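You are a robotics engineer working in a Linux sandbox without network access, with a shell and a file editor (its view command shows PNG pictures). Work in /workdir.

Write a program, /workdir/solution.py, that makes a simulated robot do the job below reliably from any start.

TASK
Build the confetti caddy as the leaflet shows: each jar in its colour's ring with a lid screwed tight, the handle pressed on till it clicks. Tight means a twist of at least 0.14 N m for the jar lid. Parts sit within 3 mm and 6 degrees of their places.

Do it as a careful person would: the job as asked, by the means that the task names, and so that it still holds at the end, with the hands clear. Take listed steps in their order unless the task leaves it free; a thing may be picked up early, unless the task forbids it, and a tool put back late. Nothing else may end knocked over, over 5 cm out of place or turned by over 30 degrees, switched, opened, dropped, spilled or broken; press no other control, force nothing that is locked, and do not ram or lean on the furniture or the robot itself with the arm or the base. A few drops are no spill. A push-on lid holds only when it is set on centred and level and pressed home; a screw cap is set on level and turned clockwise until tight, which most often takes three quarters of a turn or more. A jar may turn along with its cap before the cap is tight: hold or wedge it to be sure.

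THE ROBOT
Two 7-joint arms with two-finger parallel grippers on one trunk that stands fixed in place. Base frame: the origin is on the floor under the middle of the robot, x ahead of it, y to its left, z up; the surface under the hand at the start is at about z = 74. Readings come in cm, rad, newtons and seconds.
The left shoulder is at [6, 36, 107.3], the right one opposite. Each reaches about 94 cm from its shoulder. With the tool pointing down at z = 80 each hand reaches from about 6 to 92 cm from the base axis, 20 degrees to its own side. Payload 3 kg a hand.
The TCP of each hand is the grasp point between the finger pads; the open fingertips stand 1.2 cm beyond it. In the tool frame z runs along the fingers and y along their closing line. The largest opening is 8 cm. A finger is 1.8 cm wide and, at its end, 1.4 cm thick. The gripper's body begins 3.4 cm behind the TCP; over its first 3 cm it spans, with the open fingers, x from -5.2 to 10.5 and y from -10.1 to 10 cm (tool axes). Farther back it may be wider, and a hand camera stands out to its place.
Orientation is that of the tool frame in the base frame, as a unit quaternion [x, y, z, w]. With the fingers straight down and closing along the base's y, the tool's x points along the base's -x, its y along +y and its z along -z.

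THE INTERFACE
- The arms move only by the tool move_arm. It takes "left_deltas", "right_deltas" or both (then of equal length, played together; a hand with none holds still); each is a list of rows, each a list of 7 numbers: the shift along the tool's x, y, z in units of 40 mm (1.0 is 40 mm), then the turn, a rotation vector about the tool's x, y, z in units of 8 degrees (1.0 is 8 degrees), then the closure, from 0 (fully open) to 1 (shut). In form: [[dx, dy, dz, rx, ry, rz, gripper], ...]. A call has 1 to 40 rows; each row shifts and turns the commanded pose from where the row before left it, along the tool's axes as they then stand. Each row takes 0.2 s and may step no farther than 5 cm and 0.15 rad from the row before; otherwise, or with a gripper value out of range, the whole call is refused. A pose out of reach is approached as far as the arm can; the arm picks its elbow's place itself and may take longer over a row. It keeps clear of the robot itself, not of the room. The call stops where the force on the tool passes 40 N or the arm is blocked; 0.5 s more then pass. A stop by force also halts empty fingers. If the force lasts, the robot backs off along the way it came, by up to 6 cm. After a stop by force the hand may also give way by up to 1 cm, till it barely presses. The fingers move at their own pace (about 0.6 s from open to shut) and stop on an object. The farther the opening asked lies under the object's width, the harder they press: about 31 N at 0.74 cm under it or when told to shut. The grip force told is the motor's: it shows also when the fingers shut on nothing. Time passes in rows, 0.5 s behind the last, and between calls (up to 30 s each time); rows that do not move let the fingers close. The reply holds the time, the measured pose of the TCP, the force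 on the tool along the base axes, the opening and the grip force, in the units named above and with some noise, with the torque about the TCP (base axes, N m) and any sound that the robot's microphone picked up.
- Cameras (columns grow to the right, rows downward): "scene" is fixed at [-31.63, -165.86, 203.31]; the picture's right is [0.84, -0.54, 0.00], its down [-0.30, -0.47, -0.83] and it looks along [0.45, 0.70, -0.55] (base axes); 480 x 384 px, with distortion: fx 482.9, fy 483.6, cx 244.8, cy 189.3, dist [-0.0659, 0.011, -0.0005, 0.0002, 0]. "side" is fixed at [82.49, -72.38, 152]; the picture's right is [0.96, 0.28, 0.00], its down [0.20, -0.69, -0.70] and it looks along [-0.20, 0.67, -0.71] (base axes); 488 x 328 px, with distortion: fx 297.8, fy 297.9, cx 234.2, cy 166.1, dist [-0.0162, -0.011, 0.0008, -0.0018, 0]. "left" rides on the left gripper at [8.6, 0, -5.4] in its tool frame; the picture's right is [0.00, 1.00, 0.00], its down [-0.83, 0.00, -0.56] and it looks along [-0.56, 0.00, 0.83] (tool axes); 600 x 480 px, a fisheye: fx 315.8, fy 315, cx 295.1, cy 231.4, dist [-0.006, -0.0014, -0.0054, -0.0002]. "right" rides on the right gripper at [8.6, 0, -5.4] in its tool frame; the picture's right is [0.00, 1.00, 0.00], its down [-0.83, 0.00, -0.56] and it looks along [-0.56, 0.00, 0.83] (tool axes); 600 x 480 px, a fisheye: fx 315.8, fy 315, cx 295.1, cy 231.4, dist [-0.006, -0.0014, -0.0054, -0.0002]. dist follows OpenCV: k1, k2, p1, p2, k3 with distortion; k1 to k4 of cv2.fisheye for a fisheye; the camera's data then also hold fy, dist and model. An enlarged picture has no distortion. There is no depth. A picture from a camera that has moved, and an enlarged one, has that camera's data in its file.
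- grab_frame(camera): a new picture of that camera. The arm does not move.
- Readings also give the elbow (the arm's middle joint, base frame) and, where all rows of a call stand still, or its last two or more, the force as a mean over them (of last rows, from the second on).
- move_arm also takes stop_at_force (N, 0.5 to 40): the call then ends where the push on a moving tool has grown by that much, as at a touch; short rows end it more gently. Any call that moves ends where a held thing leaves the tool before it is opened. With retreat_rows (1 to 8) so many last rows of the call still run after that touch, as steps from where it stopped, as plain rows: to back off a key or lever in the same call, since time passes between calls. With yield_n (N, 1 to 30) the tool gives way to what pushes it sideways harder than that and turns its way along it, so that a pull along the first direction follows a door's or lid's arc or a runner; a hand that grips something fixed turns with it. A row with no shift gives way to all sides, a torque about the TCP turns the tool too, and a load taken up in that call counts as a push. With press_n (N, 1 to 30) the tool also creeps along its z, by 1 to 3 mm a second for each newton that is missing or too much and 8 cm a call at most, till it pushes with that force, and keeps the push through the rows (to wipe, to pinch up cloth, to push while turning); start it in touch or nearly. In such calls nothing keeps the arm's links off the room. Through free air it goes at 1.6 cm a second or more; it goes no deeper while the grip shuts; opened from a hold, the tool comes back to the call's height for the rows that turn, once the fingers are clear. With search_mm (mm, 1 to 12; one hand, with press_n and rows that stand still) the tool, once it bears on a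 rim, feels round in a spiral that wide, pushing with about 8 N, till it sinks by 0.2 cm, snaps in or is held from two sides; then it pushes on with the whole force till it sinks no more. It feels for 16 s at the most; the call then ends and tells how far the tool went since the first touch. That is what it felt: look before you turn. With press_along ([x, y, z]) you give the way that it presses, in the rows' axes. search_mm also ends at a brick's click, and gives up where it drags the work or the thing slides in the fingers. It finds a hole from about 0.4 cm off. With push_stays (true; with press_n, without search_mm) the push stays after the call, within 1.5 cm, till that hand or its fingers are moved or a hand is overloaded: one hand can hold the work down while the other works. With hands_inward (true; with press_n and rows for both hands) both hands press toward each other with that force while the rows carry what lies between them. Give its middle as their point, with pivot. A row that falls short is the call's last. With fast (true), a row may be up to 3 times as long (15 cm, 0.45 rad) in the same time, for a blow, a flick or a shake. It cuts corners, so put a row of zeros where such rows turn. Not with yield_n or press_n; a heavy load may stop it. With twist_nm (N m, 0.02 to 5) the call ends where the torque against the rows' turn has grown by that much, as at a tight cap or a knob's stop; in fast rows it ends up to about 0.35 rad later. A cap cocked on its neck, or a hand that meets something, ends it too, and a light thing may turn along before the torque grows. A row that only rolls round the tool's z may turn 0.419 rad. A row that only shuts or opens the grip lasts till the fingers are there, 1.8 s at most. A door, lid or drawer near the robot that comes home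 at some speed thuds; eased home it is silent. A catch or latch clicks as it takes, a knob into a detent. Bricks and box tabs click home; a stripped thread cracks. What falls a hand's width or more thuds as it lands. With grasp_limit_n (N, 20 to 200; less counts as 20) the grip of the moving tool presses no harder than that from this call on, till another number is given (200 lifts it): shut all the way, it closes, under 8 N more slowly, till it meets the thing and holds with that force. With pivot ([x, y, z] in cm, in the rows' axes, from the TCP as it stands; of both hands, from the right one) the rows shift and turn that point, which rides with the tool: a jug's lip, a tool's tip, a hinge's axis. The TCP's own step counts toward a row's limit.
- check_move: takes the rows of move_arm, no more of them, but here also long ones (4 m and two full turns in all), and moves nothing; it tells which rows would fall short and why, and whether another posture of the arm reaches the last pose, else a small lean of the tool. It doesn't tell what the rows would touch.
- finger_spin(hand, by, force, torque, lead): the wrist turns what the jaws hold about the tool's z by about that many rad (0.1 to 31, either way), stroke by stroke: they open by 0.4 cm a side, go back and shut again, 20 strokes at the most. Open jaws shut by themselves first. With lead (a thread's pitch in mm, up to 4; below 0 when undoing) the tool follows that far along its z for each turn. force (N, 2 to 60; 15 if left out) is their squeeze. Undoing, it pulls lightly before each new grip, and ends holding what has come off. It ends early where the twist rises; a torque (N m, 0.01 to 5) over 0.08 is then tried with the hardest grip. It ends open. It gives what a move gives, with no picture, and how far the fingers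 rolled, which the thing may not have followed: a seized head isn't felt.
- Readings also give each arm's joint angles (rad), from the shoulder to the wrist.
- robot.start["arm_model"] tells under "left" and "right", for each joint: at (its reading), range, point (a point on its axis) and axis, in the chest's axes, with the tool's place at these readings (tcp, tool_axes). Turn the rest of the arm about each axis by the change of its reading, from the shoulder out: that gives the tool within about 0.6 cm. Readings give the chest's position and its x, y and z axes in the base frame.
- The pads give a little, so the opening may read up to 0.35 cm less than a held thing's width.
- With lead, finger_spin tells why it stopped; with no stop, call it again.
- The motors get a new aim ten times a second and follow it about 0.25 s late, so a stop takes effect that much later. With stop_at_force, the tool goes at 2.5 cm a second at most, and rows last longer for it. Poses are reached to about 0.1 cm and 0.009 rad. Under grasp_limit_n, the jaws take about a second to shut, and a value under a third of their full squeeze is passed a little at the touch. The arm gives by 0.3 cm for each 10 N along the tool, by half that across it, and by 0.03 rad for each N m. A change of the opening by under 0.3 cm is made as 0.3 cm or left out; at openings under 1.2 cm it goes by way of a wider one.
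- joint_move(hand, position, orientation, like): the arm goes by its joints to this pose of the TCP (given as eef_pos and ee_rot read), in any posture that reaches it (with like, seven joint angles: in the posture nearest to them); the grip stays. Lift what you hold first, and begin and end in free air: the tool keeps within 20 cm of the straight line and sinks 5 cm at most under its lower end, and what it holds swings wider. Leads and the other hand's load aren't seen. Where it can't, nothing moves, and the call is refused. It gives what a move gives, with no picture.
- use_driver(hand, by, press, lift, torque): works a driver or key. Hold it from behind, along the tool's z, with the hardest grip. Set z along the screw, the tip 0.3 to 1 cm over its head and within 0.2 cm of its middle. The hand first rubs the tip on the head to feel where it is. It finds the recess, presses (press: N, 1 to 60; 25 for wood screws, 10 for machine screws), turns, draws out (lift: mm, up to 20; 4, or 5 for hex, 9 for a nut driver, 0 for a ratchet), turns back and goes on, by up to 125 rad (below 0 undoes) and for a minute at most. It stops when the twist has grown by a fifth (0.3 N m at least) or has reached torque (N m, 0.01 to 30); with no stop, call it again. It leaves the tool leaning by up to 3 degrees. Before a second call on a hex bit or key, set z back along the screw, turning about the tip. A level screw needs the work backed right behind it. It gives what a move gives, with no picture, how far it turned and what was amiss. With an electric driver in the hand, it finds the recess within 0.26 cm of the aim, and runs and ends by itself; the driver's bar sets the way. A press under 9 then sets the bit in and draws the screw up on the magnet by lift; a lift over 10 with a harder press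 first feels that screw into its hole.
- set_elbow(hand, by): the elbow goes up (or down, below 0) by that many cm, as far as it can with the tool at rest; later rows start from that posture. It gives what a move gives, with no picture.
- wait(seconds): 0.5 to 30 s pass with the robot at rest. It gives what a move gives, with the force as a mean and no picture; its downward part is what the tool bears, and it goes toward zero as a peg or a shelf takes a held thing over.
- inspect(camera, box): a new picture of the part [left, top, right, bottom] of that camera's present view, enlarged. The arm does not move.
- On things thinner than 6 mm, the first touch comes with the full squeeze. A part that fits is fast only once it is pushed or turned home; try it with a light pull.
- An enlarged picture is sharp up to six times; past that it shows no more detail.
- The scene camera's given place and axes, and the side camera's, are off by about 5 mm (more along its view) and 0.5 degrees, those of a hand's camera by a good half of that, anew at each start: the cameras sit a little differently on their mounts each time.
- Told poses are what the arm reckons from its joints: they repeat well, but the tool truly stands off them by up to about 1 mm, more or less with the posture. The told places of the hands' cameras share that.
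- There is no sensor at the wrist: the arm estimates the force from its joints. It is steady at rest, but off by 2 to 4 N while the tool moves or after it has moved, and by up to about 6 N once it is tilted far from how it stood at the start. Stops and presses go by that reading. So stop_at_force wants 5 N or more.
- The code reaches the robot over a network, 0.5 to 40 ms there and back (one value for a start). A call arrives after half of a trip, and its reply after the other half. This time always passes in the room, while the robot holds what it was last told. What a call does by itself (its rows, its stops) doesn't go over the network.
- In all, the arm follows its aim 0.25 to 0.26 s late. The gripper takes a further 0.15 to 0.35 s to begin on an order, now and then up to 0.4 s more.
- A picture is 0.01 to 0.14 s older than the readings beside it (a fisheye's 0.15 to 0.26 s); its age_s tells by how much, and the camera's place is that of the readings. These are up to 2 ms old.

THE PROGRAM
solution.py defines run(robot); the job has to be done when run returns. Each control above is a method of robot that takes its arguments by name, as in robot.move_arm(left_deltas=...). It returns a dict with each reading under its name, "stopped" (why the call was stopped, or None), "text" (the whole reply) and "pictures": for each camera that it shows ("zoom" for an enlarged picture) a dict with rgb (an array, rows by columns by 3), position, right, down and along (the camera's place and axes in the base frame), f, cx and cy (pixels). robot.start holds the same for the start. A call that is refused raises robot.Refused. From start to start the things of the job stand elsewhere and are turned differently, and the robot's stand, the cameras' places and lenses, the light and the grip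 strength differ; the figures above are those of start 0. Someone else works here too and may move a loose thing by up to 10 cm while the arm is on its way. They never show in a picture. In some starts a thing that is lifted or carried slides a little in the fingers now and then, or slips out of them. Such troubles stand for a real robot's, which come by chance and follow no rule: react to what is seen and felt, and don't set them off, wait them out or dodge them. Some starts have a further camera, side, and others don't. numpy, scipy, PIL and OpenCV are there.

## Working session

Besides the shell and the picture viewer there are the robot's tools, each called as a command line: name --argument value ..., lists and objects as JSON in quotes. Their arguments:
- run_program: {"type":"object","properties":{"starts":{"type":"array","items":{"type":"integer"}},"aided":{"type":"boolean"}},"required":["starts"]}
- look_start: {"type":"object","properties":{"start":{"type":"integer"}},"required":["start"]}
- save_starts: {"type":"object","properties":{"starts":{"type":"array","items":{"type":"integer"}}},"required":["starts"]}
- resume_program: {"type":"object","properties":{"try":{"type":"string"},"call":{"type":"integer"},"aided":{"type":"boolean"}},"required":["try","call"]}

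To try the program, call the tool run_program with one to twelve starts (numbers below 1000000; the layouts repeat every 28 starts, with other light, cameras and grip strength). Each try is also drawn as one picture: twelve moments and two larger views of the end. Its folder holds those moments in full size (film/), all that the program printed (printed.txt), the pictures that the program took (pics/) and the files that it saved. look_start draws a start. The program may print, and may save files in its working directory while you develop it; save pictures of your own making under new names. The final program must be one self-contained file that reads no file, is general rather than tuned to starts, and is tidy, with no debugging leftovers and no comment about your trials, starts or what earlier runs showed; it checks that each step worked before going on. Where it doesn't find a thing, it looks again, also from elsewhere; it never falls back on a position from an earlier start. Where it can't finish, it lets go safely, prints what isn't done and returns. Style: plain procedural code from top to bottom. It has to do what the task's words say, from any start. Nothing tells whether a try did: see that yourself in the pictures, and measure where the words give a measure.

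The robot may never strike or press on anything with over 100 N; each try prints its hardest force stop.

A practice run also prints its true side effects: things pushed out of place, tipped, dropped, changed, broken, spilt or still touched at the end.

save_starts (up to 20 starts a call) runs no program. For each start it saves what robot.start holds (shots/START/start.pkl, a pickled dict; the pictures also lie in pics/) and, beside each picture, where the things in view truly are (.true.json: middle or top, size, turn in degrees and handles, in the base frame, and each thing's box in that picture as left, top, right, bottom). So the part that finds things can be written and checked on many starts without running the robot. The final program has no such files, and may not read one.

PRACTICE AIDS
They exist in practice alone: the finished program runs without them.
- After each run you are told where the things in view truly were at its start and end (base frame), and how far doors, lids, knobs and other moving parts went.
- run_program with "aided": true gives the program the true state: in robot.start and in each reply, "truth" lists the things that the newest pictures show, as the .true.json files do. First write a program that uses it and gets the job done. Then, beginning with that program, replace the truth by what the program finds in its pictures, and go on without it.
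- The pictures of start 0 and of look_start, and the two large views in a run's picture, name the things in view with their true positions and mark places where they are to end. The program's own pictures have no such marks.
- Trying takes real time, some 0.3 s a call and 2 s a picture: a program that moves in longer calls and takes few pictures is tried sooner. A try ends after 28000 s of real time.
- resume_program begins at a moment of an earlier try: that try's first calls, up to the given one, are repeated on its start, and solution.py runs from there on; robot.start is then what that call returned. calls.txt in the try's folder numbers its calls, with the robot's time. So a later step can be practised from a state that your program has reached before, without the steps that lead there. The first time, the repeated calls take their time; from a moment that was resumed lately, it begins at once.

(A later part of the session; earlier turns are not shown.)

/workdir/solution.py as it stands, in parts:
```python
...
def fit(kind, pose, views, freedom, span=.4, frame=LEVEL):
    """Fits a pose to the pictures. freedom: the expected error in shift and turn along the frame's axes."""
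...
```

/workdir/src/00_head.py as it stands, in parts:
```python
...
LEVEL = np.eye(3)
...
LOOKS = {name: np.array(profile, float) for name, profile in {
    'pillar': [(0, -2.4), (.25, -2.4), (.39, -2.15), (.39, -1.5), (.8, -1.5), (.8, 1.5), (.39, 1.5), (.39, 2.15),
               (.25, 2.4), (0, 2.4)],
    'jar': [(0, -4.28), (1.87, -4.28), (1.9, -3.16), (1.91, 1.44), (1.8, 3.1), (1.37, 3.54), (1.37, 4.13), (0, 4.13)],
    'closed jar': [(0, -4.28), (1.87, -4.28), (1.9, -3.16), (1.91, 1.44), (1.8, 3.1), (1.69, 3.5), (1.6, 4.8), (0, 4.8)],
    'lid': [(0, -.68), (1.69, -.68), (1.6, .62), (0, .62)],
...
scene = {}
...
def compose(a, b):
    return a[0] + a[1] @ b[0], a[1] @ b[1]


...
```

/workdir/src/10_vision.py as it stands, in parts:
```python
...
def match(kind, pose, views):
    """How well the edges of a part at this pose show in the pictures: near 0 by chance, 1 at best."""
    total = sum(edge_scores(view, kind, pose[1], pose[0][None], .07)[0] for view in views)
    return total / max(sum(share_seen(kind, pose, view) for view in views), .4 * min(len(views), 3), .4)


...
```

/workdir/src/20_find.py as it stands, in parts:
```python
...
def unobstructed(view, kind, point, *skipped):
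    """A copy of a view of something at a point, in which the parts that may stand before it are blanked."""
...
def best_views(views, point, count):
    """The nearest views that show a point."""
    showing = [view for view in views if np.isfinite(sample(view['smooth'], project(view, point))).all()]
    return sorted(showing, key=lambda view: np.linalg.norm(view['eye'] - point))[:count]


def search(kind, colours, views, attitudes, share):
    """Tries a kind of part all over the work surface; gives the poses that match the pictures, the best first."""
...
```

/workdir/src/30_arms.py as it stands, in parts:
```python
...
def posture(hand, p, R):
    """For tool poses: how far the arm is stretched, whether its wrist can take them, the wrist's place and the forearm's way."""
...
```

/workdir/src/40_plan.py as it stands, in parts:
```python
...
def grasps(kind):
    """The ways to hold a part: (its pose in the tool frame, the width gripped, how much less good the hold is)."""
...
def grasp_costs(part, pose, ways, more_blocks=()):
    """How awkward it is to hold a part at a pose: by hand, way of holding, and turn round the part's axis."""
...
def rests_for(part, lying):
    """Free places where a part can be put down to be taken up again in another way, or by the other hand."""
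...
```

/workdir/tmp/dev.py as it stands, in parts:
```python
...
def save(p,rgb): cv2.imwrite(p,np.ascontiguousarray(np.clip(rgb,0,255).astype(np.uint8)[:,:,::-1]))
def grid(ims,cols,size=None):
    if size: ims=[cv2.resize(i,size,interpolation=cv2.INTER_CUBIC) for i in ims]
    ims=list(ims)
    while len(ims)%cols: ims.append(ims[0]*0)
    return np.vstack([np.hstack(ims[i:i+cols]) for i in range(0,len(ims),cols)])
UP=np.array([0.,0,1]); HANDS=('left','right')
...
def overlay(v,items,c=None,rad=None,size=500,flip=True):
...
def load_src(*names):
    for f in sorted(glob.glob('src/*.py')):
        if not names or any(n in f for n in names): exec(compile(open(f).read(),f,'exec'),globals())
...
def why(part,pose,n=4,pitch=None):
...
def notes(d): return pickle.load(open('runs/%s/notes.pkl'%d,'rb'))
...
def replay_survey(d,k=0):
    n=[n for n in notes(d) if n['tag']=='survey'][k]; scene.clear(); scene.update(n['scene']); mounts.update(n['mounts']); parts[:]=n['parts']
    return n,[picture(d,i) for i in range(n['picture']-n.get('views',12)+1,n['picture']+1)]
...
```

```bash
cd /workdir && cat tmp/sum.py tmp/notes.py tmp/ed.py tmp/dev.py tmp/slides.py tmp/t20.py tmp/show.py tmp/full.py
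```

```text
# sum.py RUNPREFIX : one short account per start
import sys,glob,pickle,re,numpy as np
for d in sorted(glob.glob('runs/%s_start*'%sys.argv[1]),key=lambda d:int(d.split('start')[1])):
    if len(sys.argv)>2 and d.split('start')[1] not in sys.argv[2:]: continue
    try: N=pickle.load(open(d+'/notes.pkl','rb'))
    except Exception as e: print(d,e); continue
    out=[]; k=0
    for n in N:
        if n['tag']=='done': k+=1; last=n['name']
        if n['tag']=='trouble': out.append('\n    c%d after %d: %s'%(n['call'],k,n['text'][:110]))
        if n['tag']=='survey' and len(n['parts'])+sum(p['kind']=='closed jar' for p in n['parts'])<20: out.append('\n    c%d survey has %d'%(n['call'],len(n['parts'])+sum(p['kind']=='closed jar' for p in n['parts'])))
        if n['tag']=='move' and 'passed its limit' in (n['stopped'] or ''): out.append('\n    c%d %s'%(n['call'],re.sub(r'\(the readings.*?\)|; the comm.*','',n['stopped'])[15:120]))
        if n['tag']=='move' and 'heard' in n['text'] and 'snap' not in n['text']: out.append('\n    c%d %s'%(n['call'],re.search('heard.*',n['text'])[0]))
    S=[n for n in N if n['tag']=='search']
    print(d[5:],'done',k,'searches',len(S),'time %d'%N[-1]['time'],open(d+'/printed.txt').read().strip().split('\n')[-2][:90],*out)
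import sys,pickle,numpy as np
from scipy.spatial.transform import Rotation
np.set_printoptions(precision=2,suppress=True,linewidth=200)
d=sys.argv[1]; lo,hi=(int(sys.argv[2]),int(sys.argv[3])) if len(sys.argv)>3 else (0,10**9); tags=sys.argv[4].split(',') if len(sys.argv)>4 else None
N=pickle.load(open('runs/%s/notes.pkl'%d,'rb'))
ang=lambda a,b: np.degrees(np.arccos(np.clip(a[:,2]@b[:,2],-1,1)))
desc=lambda R:'%d/%d'%(np.degrees(np.arccos(min(1,-R[2,2]))),np.degrees(np.arctan2(-R[1,0],-R[0,0])))
def tru(n,p):
    T=[np.array(c) for _,c,*_ in n.get('truth') or [] if c is not None]
    if not T: return ''
    c=min(T,key=lambda c:np.linalg.norm(c-p)); return ' err%s'%(p-c) if np.linalg.norm(p-c)<1.5 else ''
for n in N:
    t=n['tag']
    if not lo<=n['call']<=hi or (tags and t not in tags) or (not tags and t=='move' and not n['stopped']): continue
    if t=='move': s='%s %s %s'%({h:(n['tools'][h][0]-n['ends'][h][0]).round(2).tolist() for h in n['ends']},{k:v for k,v in n['options'].items() if k!='press_along'},(n['stopped'] or '')[:90])
    elif t=='survey': s=str(n['scene']['base'][0])+' '+' '.join(p['name'][:6]+('*' if p['seat'] else '') for p in n['parts'])
    elif t=='way': w=n['way']; s='%s %s cost %.1f %s>%s to %s arc %d h%.1f'%(n['name'],w['hand'],w['cost'],desc(w['take']),desc(w['give']),w['stop'].get('name'),len(w['arc']),-w['grasp'][0]@w['grasp'][1][:,2])
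    elif t in('refit','hold','mark','helper','caddy'): s='%s d%s %.1f° q%.2f seen%.2f pic%d%s'%(n['kind'],n['pose'][0]-n['before'][0],ang(n['pose'][1],n['before'][1]),n['quality'],n.get('seen',1),n['picture'],tru(n,n['pose'][0]))+(' %s'%np.array(n['all']) if 'all' in n else '')
    elif t=='neighbour': s='%s q%.2f'%(n['kind'],n['quality'])
    elif t in('touch','search'): s='%s left %.2f'%(n['name'],n['left'])
    elif t=='seated': s='%s d%s %.1f°%s'%(n['name'],n['pose'][0]-n['seat'][0],ang(n['pose'][1],n['seat'][1]),tru(n,n['seat'][0]))
    else: s=' '.join('%s=%s'%(k,np.round(v,2) if isinstance(v,float) else str(v)[:300]) for k,v in n.items() if k not in('tag','time','call','picture','truth'))
    print(n['call'],'%ds'%n['time'],t,s)
def ed(f,*pairs):
    f='/workdir/src/'+f if not f.startswith('/') else f; s=open(f).read()
    for a,b in zip(pairs[::2],pairs[1::2]):
        assert s.count(a)==1,(s.count(a),a)
        s=s.replace(a,b)
    open(f,'w').write(s)
import sys,glob,json,numpy as np,cv2,time
from scipy.spatial.transform import Rotation
np.set_printoptions(precision=3,suppress=True,linewidth=200)
def loadp(path):
    c=json.load(open(path[:-4]+'.json')); c['dist']=np.array(c.get('dist',[])); c['rgb']=cv2.imread(path)[:,:,::-1].copy(); return c
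def save(p,rgb): cv2.imwrite(p,np.ascontiguousarray(np.clip(rgb,0,255).astype(np.uint8)[:,:,::-1]))
def grid(ims,cols,size=None):
    if size: ims=[cv2.resize(i,size,interpolation=cv2.INTER_CUBIC) for i in ims]
    ims=list(ims)
    while len(ims)%cols: ims.append(ims[0]*0)
    return np.vstack([np.hstack(ims[i:i+cols]) for i in range(0,len(ims),cols)])
UP=np.array([0.,0,1]); HANDS=('left','right')
def turn(v): return Rotation.from_rotvec(v).as_matrix()
def unit(v): return v/(np.linalg.norm(v,axis=-1,keepdims=True)+1e-12)
def overlay(v,items,c=None,rad=None,size=500,flip=True):
    im=np.float32(v['rgb']); k=size/max(im.shape[:2]); o=np.zeros(2)
    if c is not None:
        u=project(v,np.array(c,float)); r=rad/np.linalg.norm(c-v['eye'])*v['f'][0]; k=size/2/r; o=u-r
    im=cv2.warpAffine(im,np.array([[k,0,-k*o[0]],[0,k,-k*o[1]]],float),(size,size),flags=cv2.INTER_CUBIC)
    for kind,ps in items:
        for u in (project(v,edges(kind,ps,v,.15)[0])-o)*k:
            if abs(u).max()<5000: cv2.circle(im,tuple(int(x*16) for x in u),13,(0,255,0) if kind!='jar' else (255,0,0),-1,cv2.LINE_AA,4)
    return im[::-1,::-1].copy() if flip else im
def load_src(*names):
    for f in sorted(glob.glob('src/*.py')):
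        if not names or any(n in f for n in names): exec(compile(open(f).read(),f,'exec'),globals())
def survey017(d):
    L=json.load(open(d+'log.json')); scene.clear(); parts.clear(); mounts.update(left=np.zeros(6),right=np.zeros(6))
    W=[make_view(loadp(f),'left' if 'left' in f else 'right',8) for f in sorted(glob.glob(d+'pics/*_left.png')+glob.glob(d+'pics/*_right.png'))]
    Z=[make_view(loadp(f),HANDS[i//3],8) for i,f in enumerate(sorted(glob.glob(d+'pics/*zoom.png')))]
    return L['truth'],W,Z
import pickle,os
def survey(d,cache=True):
    L=json.load(open(d+'log.json')); scene.clear(); parts.clear(); mounts.update(left=np.zeros(6),right=np.zeros(6))
    W=[make_view(loadp(f),'left' if 'left' in f else 'right',8) for f in sorted(glob.glob(d+'pics/*_left.png')+glob.glob(d+'pics/*_right.png'))]
    zs=sorted(glob.glob(d+'pics/*zoom.png'))
    Z=[make_view(loadp(f),HANDS[i//3],8) for i,f in enumerate(zs[-6:])]
    X=[make_view(loadp(f),'right',8) for f in zs[:-6]]
    if cache and os.path.exists(d+'cal.pkl'):
        m,base,mat=pickle.load(open(d+'cal.pkl','rb')); mounts.update(m)
    else:
        mat,s=find_slab('mat',W[4:6],np.array([65,0]),45,75,np.radians(np.arange(-12,13,2)))
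        base,s2=find_slab('base',W[4:6],mat[0],17,44,np.radians(np.arange(-12,13,2)))
        base=lock_on('base',base,W[4:8],2,.25,turn(np.arange(-.3,.31,.02)[:,None]*UP))
        base,n=calibrate(W[2:]+Z,base); base,n=calibrate(W[2:]+Z,base)
        mat=lock_on('mat',(mat[0],base[1]),W[2:10],2,.25); mat=fit('mat',mat,W[2:10],[1,1,0,0,0,.01])
        pickle.dump((dict(mounts),base,mat),open(d+'cal.pkl','wb'))
    for v in W+Z+X: apply_mount(v)
    scene.update(base=base,mat=mat)
    return L['truth'],W,Z,X
SURVEYS=sorted(glob.glob('runs/01[78]_start*/'),key=lambda d:int(d.split('start')[1][:-1]))
def why(part,pose,n=4,pitch=None):
    blocks=obstacles(part,*part.get('on',[])); res=[]
    for grasp,width,pen in grasps(part['kind']):
        if pitch and abs(np.degrees(np.arctan2(-grasp[1][0,2],-grasp[1][2,2]))-pitch)>1: continue
        P,Rs=tool_choices(pose,grasp); pts,needs=hand_points(width+OPENING)
        for hand in HANDS:
            st,easy,wr,_=posture(hand,P,Rs)
            for a in np.flatnonzero((-Rs[:,2,2]>np.cos(1.2))&(st<74)):
                pl=P[a]+pts@Rs[a].T; sp=distances(pl,blocks)-needs; i=sp.argmin(); be=distances(pl,[wall(2,83)])[abs(pts[:,1])>5.2].min()
                m=min(sp[i],71.6-st[a],0.5 if easy[a] else -1.5,distances(wr[a],blocks)-7)
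                res.append((m,hand,grasp,Rs[a],st[a],easy[a],sp[i],pts[i],pl[i],be))
    for m,hand,g,R,st,e,sp,pt,pl,be in sorted(res,key=lambda r:-r[0])[:n]:
        j=np.argmin([distances(pl,[b]) for b in blocks])
        print('   %.2f %s h%.1f tilt %d yaw %d L%.1f easy%d spare %.2f pt %s behind %.1f'%(m,hand,-(g[0]-UP*.25)@g[1][:,2],np.degrees(np.arccos(min(1,-R[2,2]))),np.degrees(np.arctan2(-R[1,0],-R[0,0])),st,e,sp,pt.round(1),be),'arm %.1f'%(distances(posture(hand,pl-R@pt,R)[2],blocks)-7),'obst',(blocks[j,:2]-scene['base'][0][:2]).round(1),blocks[j,6])
def notes(d): return pickle.load(open('runs/%s/notes.pkl'%d,'rb'))
def pics(d): return [f for f in sorted(glob.glob('runs/%s/pics/*.png'%d)) if not os.path.basename(f).startswith('000_')]
def picture(d,i,hand=None,width=8):
    f=pics(d)[i-1]; return make_view(loadp(f),hand or ('left' if 'left' in f else 'right'),width)
def replay_survey(d,k=0):
    n=[n for n in notes(d) if n['tag']=='survey'][k]; scene.clear(); scene.update(n['scene']); mounts.update(n['mounts']); parts[:]=n['parts']
    return n,[picture(d,i) for i in range(n['picture']-n.get('views',12)+1,n['picture']+1)]
LOG=[]
def note(*a,**k): pass
def any_view(d,i,N,width=None):
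    f=pics(d)[i-1]; pic=loadp(f); tools={}; widths=dict(left=8,right=8); import re
    c=min([m['call'] for m in N if m.get('picture',0)>=i] or [10**9])
    for n in N:
        if n['tag']=='move' and n['call']<=c:
            tools.update(n['tools']); widths={h:float(re.search(h+'_gripper_width: (.*)',n['text'])[1]) for h in HANDS}
    hand='left' if 'left' in f else 'right' if 'right' in f else min(tools,key=lambda h:np.linalg.norm(tools[h][0]+tools[h][1]@CAMERA_PLACE-pic['position']))
    return make_view(pic,hand,width or widths[hand])
import sys,glob,pickle,numpy as np
np.set_printoptions(precision=2,suppress=True,linewidth=200)
ang=lambda a,b: np.degrees(np.arccos(np.clip(a[:,2]@b[:,2],-1,1)))
for pre in sys.argv[1:]:
  for f in sorted(glob.glob('runs/%s_start*/notes.pkl'%pre)):
    for n in pickle.load(open(f,'rb')):
        if n['tag']!='hold': continue
        key={'closed jar':'confetti jar','jar':'confetti jar','lid':'lid','plate':'plate'}.get(n['kind'],n['kind'])
        T=[t for t in n.get('truth') or [] if key in t[0] and t[1] is not None and np.linalg.norm(np.array(t[1])-n['before'][0])<2.5]
        d=n['pose'][0]-n['before'][0]; e=np.array(T[0][1])-n['before'][0]-[0,0,.75*(key=='plate')] if T else None
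        if np.linalg.norm(d)>.35 or ang(n['pose'][1],n['before'][1])>3.5 or (e is not None and np.linalg.norm(e)>.42):
            print(f[5:-10],n['call'],'pic',n['picture'],n['kind'],'found',d,'%.0f°'%ang(n['pose'][1],n['before'][1]),'true',e,T[0][3:] if T else '',np.array(n.get('all',0)))
exec(open('tmp/dev.py').read()); load_src('00','10','20','30','40','50','60','70')
n,views=replay_survey(sys.argv[1])
old=list(parts); parts.clear(); t=time.time()
find_fixtures(views); find_plate(views)
for kind, colours in dict.fromkeys(stock):
    find_parts(kind, colours, stock.count((kind, colours)), views)
name_jars(views)
print(time.time()-t,[(p['name'],p['pose'][0].round(1).tolist()) for p in parts])
t=time.time(); r=next_step(); print(r[0],r[2]['cost'],time.time()-t)
import resource; print('peak MB',resource.getrusage(resource.RUSAGE_SELF).ru_maxrss//1024, 'fields MB',sum(f.nbytes for v in views for f in v['fields'].values())/1e6, [k for k in views[0]['fields'] if isinstance(k,float)])
# show.py run size picture ... : pictures with the fitted model of the notes that used them
exec(open('tmp/dev.py').read()); load_src('00','10','20')
d=sys.argv[1]; size=int(sys.argv[2]); N=notes(d); mounts.update([n for n in N if n['tag']=='survey'][0]['mounts']); ims=[]
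for i in map(int,sys.argv[3:]):
    v=any_view(d,i,N)
    ims.append(overlay(v,[(n['kind'],n['pose']) for n in N if n.get('picture')==i and 'kind' in n and n['tag']!='neighbour'],size=size))
save('tmp/m.png',grid(ims,min(len(ims),max(1,1400//size))))
import pickle,sys
N=pickle.load(open('/workdir/runs/%s/notes.pkl'%sys.argv[1],'rb'))
for n in N:
    if n['tag']=='move' and str(n['call']) in sys.argv[2:]:
        hs=list(n['ends'])
        print(n['call'],'aim',{h:n['ends'][h][0].round(1).tolist() for h in hs},[l[:330] for l in n['text'].split('\n') if not l.startswith(('time','chest','stops so','left_','right_','left joints','right joints')) or any(l.startswith(h+k) for h in hs for k in('_eef','_ee_rot','_joint','_ft','_gripper'))])
```

```bash
cd /workdir && cat > tmp/a1.py <<'E'
exec(open('tmp/dev.py').read()); load_src('00','10','20','30','40')
import re
for d in sorted(glob.glob('runs/0[23]*_start*/notes.pkl')):
    mx=0
    for n in pickle.load(open(d,'rb')):
        if n['tag']=='move':
            for h in n['ends']:
                s=posture(h,*n['tools'][h])[0]; mx=max(mx,s)
                if 'stretched' in n['text']: print(d,n['call'],h,'aim %.2f got %.2f'%(posture(h,*n['ends'][h])[0],s),n['tools'][h][0],re.search(h+'_joint angles: (.*)',n['text'])[1])
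    print(d,'max %.2f'%mx)
E
python tmp/a1.py; python tmp/notes.py 030_start8 340 366 move,stroke,hold,touch,way | cut -c1-170
```

```text
runs/020_start7/notes.pkl max 67.29
runs/021_start7/notes.pkl max 67.02
runs/022_start0/notes.pkl max 69.42
runs/022_start7/notes.pkl max 67.15
runs/024_start0/notes.pkl max 69.63
runs/024_start7/notes.pkl max 67.17
runs/025_start0/notes.pkl max 68.68
runs/025_start7/notes.pkl max 69.93
runs/026_start0/notes.pkl max 68.68
runs/026_start13/notes.pkl max 66.23
runs/026_start7/notes.pkl max 67.29
runs/027_start7/notes.pkl max 69.99
runs/028_start0/notes.pkl max 69.48
runs/028_start5/notes.pkl max 69.88
runs/028_start7/notes.pkl max 67.14
runs/029_start0/notes.pkl max 68.80
runs/029_start5/notes.pkl max 69.78
runs/029_start7/notes.pkl max 67.21
runs/030_start0/notes.pkl 435 right aim 53.46 got 71.91 [ 77.43   0.23 101.  ] [0.606, 1.164, -0.41, 0.424, 0.239, 1.545, 1.236]
runs/030_start0/notes.pkl 439 right aim 73.00 got 71.91 [ 77.37   0.15 101.62] [0.616, 1.138, -0.415, 0.459, 0.239, 1.534, 1.23]
runs/030_start0/notes.pkl max 71.91
runs/030_start1/notes.pkl max 66.49
runs/030_start4/notes.pkl max 71.93
runs/030_start6/notes.pkl max 68.00
runs/030_start8/notes.pkl 302 right aim 57.22 got 71.91 [77.42  1.49 98.07] [0.476, 1.141, 0.127, 0.508, -0.243, 1.463, -1.803]
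runs/030_start8/notes.pkl 306 right aim 72.85 got 71.96 [77.32  1.38 99.65] [0.487, 1.148, 0.106, 0.454, -0.223, 1.504, -1.813]
runs/030_start8/notes.pkl max 71.96
runs/030_start9/notes.pkl max 68.68
341 652s move {'left': [-0.06, 0.06, 0.06], 'right': [0.03, -0.0, -0.04]} {} 
344 654s move {'left': [-0.03, -0.05, 0.07], 'right': [-0.02, 0.01, 0.13]} {} 
347 657s move {'left': [0.04, -0.0, 0.01], 'right': [-0.01, 0.01, 0.02]} {} 
350 665s move {'right': [-0.04, -0.16, -0.04]} {} 
351 667s move {'left': [-0.01, 0.0, 0.0]} {} 
352 671s move {'left': [-0.07, 0.0, 0.12]} {} 
355 673s move {'left': [0.0, -0.06, -0.01]} {} 
357 675s move {'left': [0.03, 0.07, -0.02]} {} 
358 677s move {'left': [0.01, -0.06, -0.02]} {'stop_at_force': 7} 
359 679s move {'left': [0.0, 0.0, 0.02]} {} 
360 684s move {'left': [0.0, 0.04, -0.1]} {'press_n': 6} 
360 684s stroke stroke=2.88 drop=0.1
361 686s move {'left': [-0.01, 0.03, 0.0]} {} 
362 689s move {'left': [-0.05, -0.03, -0.32]} {} 
363 690s move {'left': [0.01, -0.01, 0.19]} {} stopped in row 1 (left hand): the force on the tool passed its limit at 40 N (the readings
364 693s move {'left': [0.08, -0.06, 0.01]} {'press_n': 6} 
364 693s stroke stroke=1.52 drop=-0.01
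365 697s move {'left': [-0.08, 0.13, -0.48]} {'stop_at_force': 20} 
366 697s hold closed jar d[ 0.04 -0.04  0.03] 2.0° q0.52 seen0.88 pic140 err[ 0.11  0.04 -0.35] [0.32 0.52 0.46 0.55]
```

```bash
cd /workdir && python tmp/sum.py 030 0 4 6 8; python tmp/notes.py 030_start6 0 10000 way,trouble,survey | grep -n -i -A3 -B1 "trouble\|handle " | cut -c1-190 | tail -40
```

```text
030_start0 done 12 searches 6 time 1348 Not done: blue jar, blue lid, green lid, white lid, gold lid, silver lid, scoop, pen, hand 
    c122 after 3: the left arm did not get to its aim 
    c281 after 9: the right arm did not get to its aim 
    c435 after 12: the right arm did not get to its aim 
    c502 survey has 18 
    c502 after 12: no part for the blue jar is in sight and in reach 
    c567 survey has 18 
    c567 after 12: no part for the blue jar is in sight and in reach 
    c631 survey has 18 
    c631 after 12: no part for the blue jar is in sight and in reach 
    c699 survey has 18 
    c699 after 12: no part for the blue jar is in sight and in reach 
    c764 survey has 18 
    c764 after 12: no part for the blue jar is in sight and in reach
030_start4 done 13 searches 1 time 1289 Not done: green lid, white lid, gold lid, silver lid, scoop, pen, handle 
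    c81 1 (left hand): the force on the tool passed its limit at 40 N  
    c122 after 3: the left arm did not get to its aim 
    c462 after 13: the lid of the green jar does not turn 
    c499 after 13: the fingers missed the green jar 
    c536 after 13: the fingers missed the green jar 
    c573 after 13: the fingers missed the green jar 
    c610 after 13: the fingers missed the green jar 
    c649 after 13: the fingers missed the green jar
030_start6 done 18 searches 9 time 1848 Not done: handle 
    c68 after 0: the pillar did not stay where it was put 
    c654 after 17: the pen did not go home 
    c727 after 18: the handle did not stay where it was put 
    c759 after 18: no part for the handle is in sight and in reach 
    c785 after 18: no part for the handle is in sight and in reach 
    c811 after 18: no part for the handle is in sight and in reach 
    c837 after 18: no part for the handle is in sight and in reach 
    c863 after 18: no part for the handle is in sight and in reach
030_start8 done 21 searches 6 time 1759 The caddy is built. 
    c302 after 11: the right arm did not get to its aim 
    c363 1 (left hand): the force on the tool passed its limit at 40 N  
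    c401 after 12: the lid is not where it was
1:47 55s survey [68.96  0.58 76.64] plate scoop pen pink j blue j green  gold j silver white  lid lid lid lid lid lid handle pillar pillar pillar pillar
2-47 55s way pillar left cost 2.9 29/0>30/105 to pillar 1 arc 2 h1.1
3:68 121s trouble text=the pillar did not stay where it was put
4:98 163s survey [68.92  0.64 76.57] plate scoop pen pink j blue j green  gold j silver white  lid lid lid lid lid lid handle pillar pillar pillar pillar*
5-98 163s way pillar left cost 0.8 15/0>15/30 to pillar 2 arc 7 h1.1
6-118 227s way pillar right cost 0.6 15/0>15/-59 to pillar 3 arc 2 h1.1
7-141 272s way pillar left cost 0.5 7/-165>7/0 to pillar 4 arc 19 h1.1
--
22-625 1415s way pen left cost 0.4 7/59>7/-89 to pen arc 3 h3.2
23:654 1475s trouble text=the pen did not go home
24-688 1520s survey [69.07  0.73 76.53] plate* scoop* pink j* blue j* green * gold j* silver* white * pillar* pillar* pillar* pillar* pen handle
25-688 1520s way pen left cost 0.4 7/59>7/-89 to pen arc 3 h3.2
26:708 1571s way handle right cost 10.7 21/-177>59/-105 to None arc 4 h0.1
27:727 1613s trouble text=the handle did not stay where it was put
28-759 1656s survey [69.04  0.72 76.54] plate* scoop* pink j* blue j* green * gold j* silver* white * pillar* pillar* pillar* pillar* pen* handle
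29:759 1656s trouble text=no part for the handle is in sight and in reach
30-785 1697s survey [69.07  0.73 76.53] plate* scoop* pink j* blue j* green * gold j* silver* white * pillar* pillar* pillar* pillar* pen* handle
31:785 1697s trouble text=no part for the handle is in sight and in reach
32-811 1738s survey [69.06  0.74 76.56] plate* scoop* pink j* blue j* green * gold j* silver* white * pillar* pillar* pillar* pillar* pen* handle
33:811 1738s trouble text=no part for the handle is in sight and in reach
34-837 1779s survey [69.03  0.73 76.56] plate* scoop* pink j* blue j* green * gold j* silver* white * pillar* pillar* pillar* pillar* pen* handle
35:837 1779s trouble text=no part for the handle is in sight and in reach
36-863 1820s survey [69.08  0.74 76.54] plate* scoop* pink j* blue j* green * gold j* silver* white * pillar* pillar* pillar* pillar* pen* handle
37:863 1820s trouble text=no part for the handle is in sight and in reach
```

```bash
cd /workdir && python tmp/full.py 030_start8 358 359 360 361 362 363 364 365 | cut -c1-700; for s in 029_start7 030_start6 030_start8; do python tmp/notes.py $s 0 10000 move,stroke | grep -A3 " stroke stroke=[2-9]" | grep -v "^--" | cut -c1-80 | head -12; done
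```

```text
358 aim {'left': [77.5, 1.4, 85.8]} ['left_eef_pos: [77.46, 1.38, 85.76]', 'left_ee_rot: [-0.491, 0.869, 0.031, 0.055]', 'left_ft_force: [0.6, 1.3, 1.6]', 'left_gripper_width: 4.61', 'left_joint angles: [0.476, 1.105, 0.005, 0.88, -0.143, 1.154, 1.566]']
359 aim {'left': [77.5, 1.4, 85.8]} ['left_eef_pos: [77.46, 1.38, 85.78]', 'left_ee_rot: [-0.491, 0.869, 0.031, 0.055]', 'left_ft_force: [0.7, 1.2, 1.7]', 'left_gripper_width: 3.29', 'left_joint angles: [0.476, 1.103, 0.005, 0.88, -0.143, 1.154, 1.566]']
360 aim {'left': [77.5, 1.5, 85.8]} ['left_eef_pos: [77.53, 1.57, 85.68]', 'left_ee_rot: [0.797, 0.601, -0.05, 0.041]', 'left_ft_force: [1.1, 1.0, 4.8]', 'left_gripper_width: 3.29', 'left_joint angles: [0.147, 1.161, 0.55, 0.906, -0.41, 1.15, -1.295]']
361 aim {'left': [77.5, 1.6, 85.7]} ['left_eef_pos: [77.52, 1.6, 85.68]', 'left_ee_rot: [0.797, 0.6, -0.05, 0.041]', 'left_ft_force: [0.7, 0.0, 0.0]', 'left_gripper_width: 4.61', 'left_joint angles: [0.145, 1.159, 0.55, 0.911, -0.41, 1.148, -1.295]']
362 aim {'left': [77.4, 1.5, 85.6]} ['left_eef_pos: [77.38, 1.45, 85.3]', 'left_ee_rot: [0.162, 0.985, -0.011, 0.061]', 'left_ft_force: [1.4, -0.1, 0.1]', 'left_gripper_width: 4.61', 'left_joint angles: [0.309, 1.005, 0.229, 1.124, -0.258, 0.915, 0.241]']
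363 aim {'left': [77.4, 1.4, 85.3]} ['left_eef_pos: [77.39, 1.44, 85.49]', 'left_ee_rot: [0.163, 0.985, -0.01, 0.061]', 'left_ft_force: [-0.3, 0.7, 1.4]', 'left_gripper_width: 3.29', 'left_joint angles: [0.309, 1.004, 0.229, 1.121, -0.258, 0.92, 0.239]', 'stopped in row 1 (left hand): the force on the tool passed its limit at 40 N (the readings are from after the stop); the commanded pose is now the measured one']
364 aim {'left': [77.5, 1.5, 85.5]} ['left_eef_pos: [77.55, 1.43, 85.5]', 'left_ee_rot: [0.796, 0.602, -0.047, 0.041]', 'left_ft_force: [1.2, 2.4, 5.1]', 'left_gripper_width: 3.29', 'left_joint angles: [0.162, 1.155, 0.52, 0.909, -0.386, 1.138, -1.299]']
365 aim {'left': [77.6, 1.4, 91.5]} ['left_eef_pos: [77.47, 1.56, 91.02]', 'left_ee_rot: [0.796, 0.602, -0.048, 0.04]', 'left_ft_force: [0.0, 0.0, 0.5]', 'left_gripper_width: 3.29', 'left_joint angles: [0.157, 1.077, 0.532, 0.906, -0.363, 1.218, -1.299]']
314 608s stroke stroke=4.4 drop=0.22
315 612s move {'left': [0.01, 0.04, -0.38]} {'stop_at_force': 20} 
318 621s move {'left': [-0.02, 0.05, 0.03]} {} 
320 623s move {'right': [0.0, 0.0, 0.0]} {} 
367 744s stroke stroke=4.4 drop=0.2
368 748s move {'right': [0.06, -0.02, -0.27]} {'stop_at_force': 20} 
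370 752s move {'right': [0.04, 0.04, 0.01]} {} 
372 754s move {'left': [0.0, 0.0, 0.01]} {} 
418 878s stroke stroke=4.4 drop=0.28
419 881s move {'right': [0.0, -0.2, -0.46]} {'stop_at_force': 20} 
421 886s move {'right': [0.06, 0.04, 0.13]} {} 
423 887s move {'left': [0.0, 0.0, 0.0]} {} 
360 684s stroke stroke=2.88 drop=0.1
361 686s move {'left': [-0.01, 0.03, 0.0]} {} 
362 689s move {'left': [-0.05, -0.03, -0.32]} {} 
363 690s move {'left': [0.01, -0.01, 0.19]} {} stopped in row 1 (left hand): the
445 868s stroke stroke=3.93 drop=0.17
446 870s move {'right': [-0.02, 0.03, 0.01]} {} 
447 871s move {'right': [0.04, -0.12, -0.37]} {} 
448 873s move {'right': [-0.01, -0.02, -0.02]} {} 
498 1005s stroke stroke=4.4 drop=0.23
499 1009s move {'right': [0.0, -0.03, -0.31]} {'stop_at_force': 20} 
501 1013s move {'right': [0.02, -0.03, -0.01]} {} 
503 1015s move {'left': [0.0, 0.0, -0.01]} {} 
```

```bash
cd /workdir && python tmp/notes.py 030_start6 708 727 | cut -c1-190; python tmp/notes.py 030_start6 708 727 move | cut -c1-120
```

```text
708 1571s refit pen d[-0.04  0.13  0.  ] 0.2° q0.74 seen1.00 pic235 err[ 0.07  0.1  -0.03]
708 1571s seated pen d[0.02 0.01 0.03] 0.0° err[ 0.05  0.1  -0.06]
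708 1571s done name=pen
708 1571s way handle right cost 10.7 21/-177>59/-105 to None arc 4 h0.1
713 1589s refit handle d[ 0.02 -0.39  0.03] 8.9° q0.81 seen1.00 pic237
715 1591s refit handle d[ 0.02 -0.01  0.04] 0.3° q0.83 seen1.00 pic238
720 1600s hold handle d[-0.02 -0.05  0.02] 0.5° q0.96 seen0.65 pic239 [0.59 0.96 0.97 0.95]
722 1606s hold handle d[-0.03 -0.1  -0.07] 2.0° q1.02 seen0.68 pic240 [0.18 1.02 1.07 1.02]
724 1610s move {'right': [-0.02, -0.01, 0.59]} {'stop_at_force': 7} stopped in row 8 (right hand): the force on the tool changed by as much as was asked; the 
724 1610s touch None left -0.01
727 1613s refit handle d[ 0.05 -0.21 -0.  ] 0.4° q0.03 seen0.95 pic241
727 1613s trouble text=the handle did not stay where it was put
709 1579s move {'left': [0.24, -0.1, 0.09]} {} 
710 1580s move {'right': [0.0, 0.0, 0.0]} {} 
711 1589s move {'right': [0.05, 0.07, 0.09]} {} 
714 1591s move {'right': [0.01, -0.05, 0.0]} {} 
716 1592s move {'right': [0.05, 0.06, -0.05]} {} 
717 1595s move {'right': [-0.01, -0.09, 0.05]} {'stop_at_force': 7} 
718 1596s move {'right': [0.0, 0.0, 0.0]} {} 
719 1600s move {'right': [-0.07, -0.01, -0.04]} {'stop_at_force': 20} 
721 1606s move {'right': [0.05, -0.0, -0.08]} {} 
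723 1608s move {'right': [0.03, 0.06, -0.0]} {} 
724 1610s move {'right': [-0.02, -0.01, 0.59]} {'stop_at_force': 7} stopped in row 8 (right hand): the force on the tool
725 1612s move {'right': [0.0, 0.0, 0.0]} {} 
726 1613s move {'right': [0.05, -0.01, -0.03]} {} 
```

```bash
cd /workdir && cat > tmp/a2.py <<'E'
exec(open('tmp/dev.py').read()); load_src('00','10','20','30','40','50','60','70')
n,views=replay_survey('030_start6',3)
h=[p for p in parts if p['kind']=='handle'][0]
print(h['pose'][0]-scene['base'][0],h['pose'][0],h['pose'][1][:,2],scene['rack'][0]-scene['base'][0],scene.get('stand'))
ways=grasps('handle'); c=grasp_costs(h,h['pose'],ways)
for g,w in enumerate(ways):
    if np.isfinite(c[:,g]).any(): print(g,'h %.1f pitch %.0f'%(-(w[0][0]-UP*.25)@w[0][1][:,2],np.degrees(np.arctan2(-w[0][1][0,2],-w[0][1][2,2]))),c[:,g].min(1))
for l in (0,1):
  for r in rests_for(h,l):
    t=grasp_costs(h,r['pose'],ways)
    print(l,r['pose'][0]-scene['base'][0],(t.min(2)+c.min(2)).min())
why(h,h['pose'],6)
vs=best_views(views,h['pose'][0],4)
save('tmp/m.png',grid([overlay(v,[('handle',h['pose'])],h['pose'][0],14,450) for v in vs[:3]],3))
E
python tmp/a2.py
```

```text
[-14.007  -4.583  -0.418] [55.035 -3.861 76.122] [0.53  0.845 0.073] [-8.383 30.311 -0.54 ] (array([53.541, 35.616, 77.   ]), array([[ 1.   ,  0.003,  0.   ],
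       [-0.003,  1.   ,  0.   ],
       [ 0.   ,  0.   ,  1.   ]]))
60 h -3.0 pitch -135 [4.735   inf]
61 h -3.0 pitch -128 [3.971   inf]
62 h -3.0 pitch -120 [3.77  inf]
63 h -3.0 pitch -112 [4.426   inf]
0 [-15.5    -0.094   2.26 ] inf
0 [-15.451  -8.093   2.26 ] inf
0 [-15.548   7.906   2.26 ] inf
1 [-15.5    -0.094  -0.363] 7.091540248691202
1 [-15.5    -0.094  -0.363] 7.042976352062615
1 [-15.5    -0.094  -0.363] inf
1 [-15.5    -0.094  -0.363] inf
1 [-15.5    -0.094  -0.363] inf
1 [-15.5    -0.094  -0.363] inf
1 [-15.5    -0.094  -0.363] inf
1 [-15.5    -0.094  -0.363] inf
1 [-15.451  -8.093  -0.363] 7.091540248691202
1 [-15.451  -8.093  -0.363] 7.042976352062615
1 [-15.451  -8.093  -0.363] inf
1 [-15.451  -8.093  -0.363] inf
1 [-15.451  -8.093  -0.363] inf
1 [-15.451  -8.093  -0.363] inf
1 [-15.451  -8.093  -0.363] inf
1 [-15.451  -8.093  -0.363] inf
   0.11 left h-3.0 tilt 41 yaw -122 L61.2 easy1 spare 0.11 pt [-0.9 -3.1  1.2] behind 22.5 arm 15.2 obst [-3.6  0.3] 74.8
   0.10 left h-3.0 tilt 34 yaw -122 L60.0 easy1 spare 0.10 pt [-0.9 -3.1  1.2] behind 22.2 arm 15.3 obst [-3.6  0.3] 74.8
   0.09 left h-3.0 tilt 26 yaw -122 L58.8 easy1 spare 0.09 pt [-0.9 -3.1  1.2] behind 22.0 arm 14.6 obst [-3.6  0.3] 74.8
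   0.08 left h-3.0 tilt 49 yaw -122 L62.5 easy1 spare 0.08 pt [-5.2 -0.5 -4.3] behind 22.8 arm 14.2 obst [-3.6  0.3] 74.8
   -0.06 left h0.0 tilt 51 yaw -106 L58.4 easy1 spare -0.06 pt [-0.9 -2.8  1.2] behind 22.6 arm 14.3 obst [-3.6  0.3] 74.8
   -0.07 left h0.0 tilt 43 yaw -110 L57.0 easy1 spare -0.07 pt [-0.9 -2.8  1.2] behind 22.3 arm 15.2 obst [-3.6  0.3] 74.8
```

View /workdir/tmp/m.png

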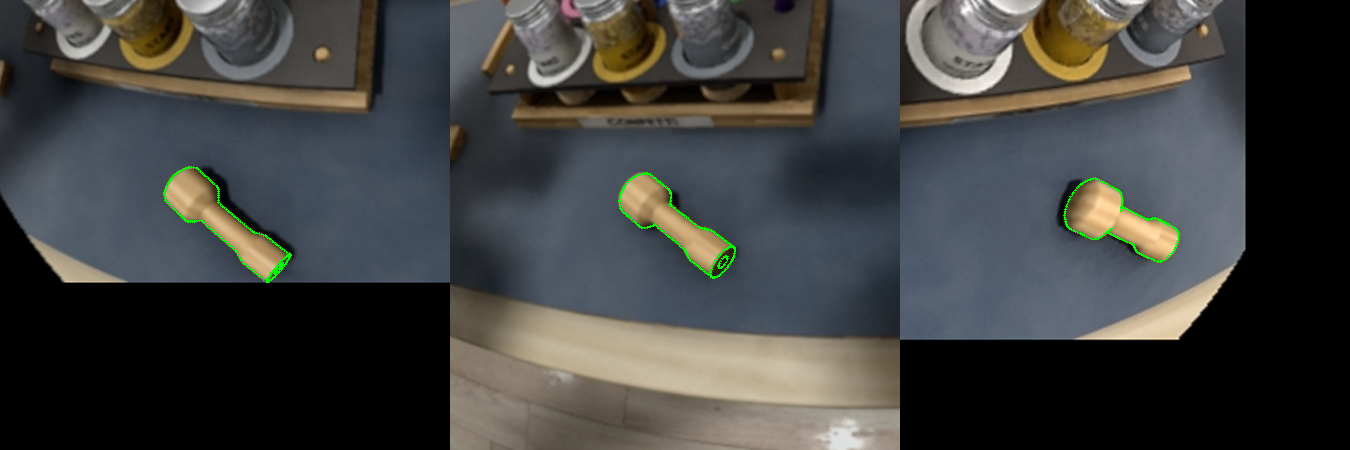

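```bash
cd /workdir && cat > tmp/a3.py <<'E'
exec(open('tmp/dev.py').read()); load_src('00','10','20','30','40','50','60','70')
LOOKS['neck']=np.array([(0,3.1),(1.8,3.1),(1.37,3.54),(1.37,4.13),(0,4.13)])
for d,k in [('030_start4',0),('030_start4',2),('030_start6',2),('030_start0',3),('030_start8',2),('030_start8',3),('030_start1',0),('029_start7',-1),('029_start5',0)]:
    try: n,views=replay_survey(d,k)
    except Exception as e: print(d,k,e); continue
    out=[]
    for p in [p for p in parts if 'jar' in p['kind']]:
        vs=[unobstructed(v,'jar',p['pose'][0],p) for v in best_views(views,p['pose'][0],6)]
        up=lambda h:compose(p['pose'],(UP*h,LEVEL))
        ql=[match('lid',fit('lid',up(h),vs,[.1,.1,.1,0,0,0],.2),vs) for h in (4.2,4.5)]
        qq=[match(k,fit(k,p['pose'],vs,[.1,.1,.05,0,0,0],.2),vs) for k in ('jar','closed jar')]
        out.append('%s%s L%.2f/%.2f o%.2f c%.2f'%(p['name'][:2],'C' if p['kind']!='jar' else 'O',*ql,*qq))
    print(d,k,' | '.join(out))
E
python tmp/a3.py
```

```text
030_start4 0 piO L0.15/0.13 o0.65 c0.45 | blO L0.11/0.12 o0.65 c0.44 | grO L0.06/0.08 o0.65 c0.49 | goO L0.08/0.10 o0.66 c0.49 | whO L0.22/0.16 o0.61 c0.43 | siO L0.16/0.15 o0.61 c0.40
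030_start4 2 piC L0.48/0.47 o0.21 c0.41 | blC L0.36/0.34 o0.27 c0.41 | grC L0.05/0.10 o0.53 c0.26 | goO L0.05/0.09 o0.63 c0.32 | whO L0.15/0.17 o0.62 c0.33 | siO L0.17/0.18 o0.65 c0.36
030_start6 2 piC L0.55/0.55 o0.22 c0.45 | blC L0.49/0.48 o0.30 c0.49 | grC L0.57/0.57 o0.34 c0.54 | goC L0.77/0.75 o0.33 c0.64 | siC L0.61/0.61 o0.33 c0.56 | whC L0.57/0.56 o0.25 c0.48
030_start0 3 piC L0.54/0.53 o0.25 c0.47 | grO L0.05/0.09 o0.59 c0.30 | whO L0.17/0.19 o0.62 c0.36 | goO L0.07/0.08 o0.67 c0.33 | siO L0.12/0.13 o0.70 c0.34
030_start8 2 blO L0.08/0.15 o0.60 c0.30 | grO L0.14/0.15 o0.56 c0.32 | goO L0.01/0.06 o0.68 c0.34 | whO L0.51/0.16 o0.66 c0.36 | siO L0.18/0.19 o0.70 c0.41 | piC L0.49/0.49 o0.25 c0.44
030_start8 3 blC L0.40/0.36 o0.25 c0.43 | grC L0.52/0.49 o0.29 c0.49 | goC L0.70/0.68 o0.38 c0.63 | whC L0.52/0.51 o0.27 c0.49 | siC L0.59/0.57 o0.38 c0.59 | piC L0.48/0.47 o0.21 c0.44
030_start1 0 piO L0.15/0.17 o0.63 c0.45 | blO L0.17/0.14 o0.60 c0.53 | grO L0.14/0.12 o0.56 c0.43 | goO L0.11/0.12 o0.69 c0.52 | whO L0.16/0.16 o0.65 c0.39 | siO L0.09/0.08 o0.50 c0.33
029_start7 -1 piO L0.07/0.07 o0.62 c0.42 | blO L0.16/0.15 o0.62 c0.44 | grO L0.05/0.03 o0.64 c0.49 | goO L0.00/0.01 o0.67 c0.50 | whO L0.20/0.16 o0.63 c0.47 | siO L0.16/0.15 o0.57 c0.34
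029_start5 0 piO L0.04/0.10 o0.66 c0.45 | blO L0.06/0.06 o0.64 c0.43 | grO L0.07/0.08 o0.68 c0.50 | goO L0.14/0.14 o0.69 c0.53 | siO L0.15/0.15 o0.61 c0.38 | whO L0.17/0.16 o0.67 c0.46
```

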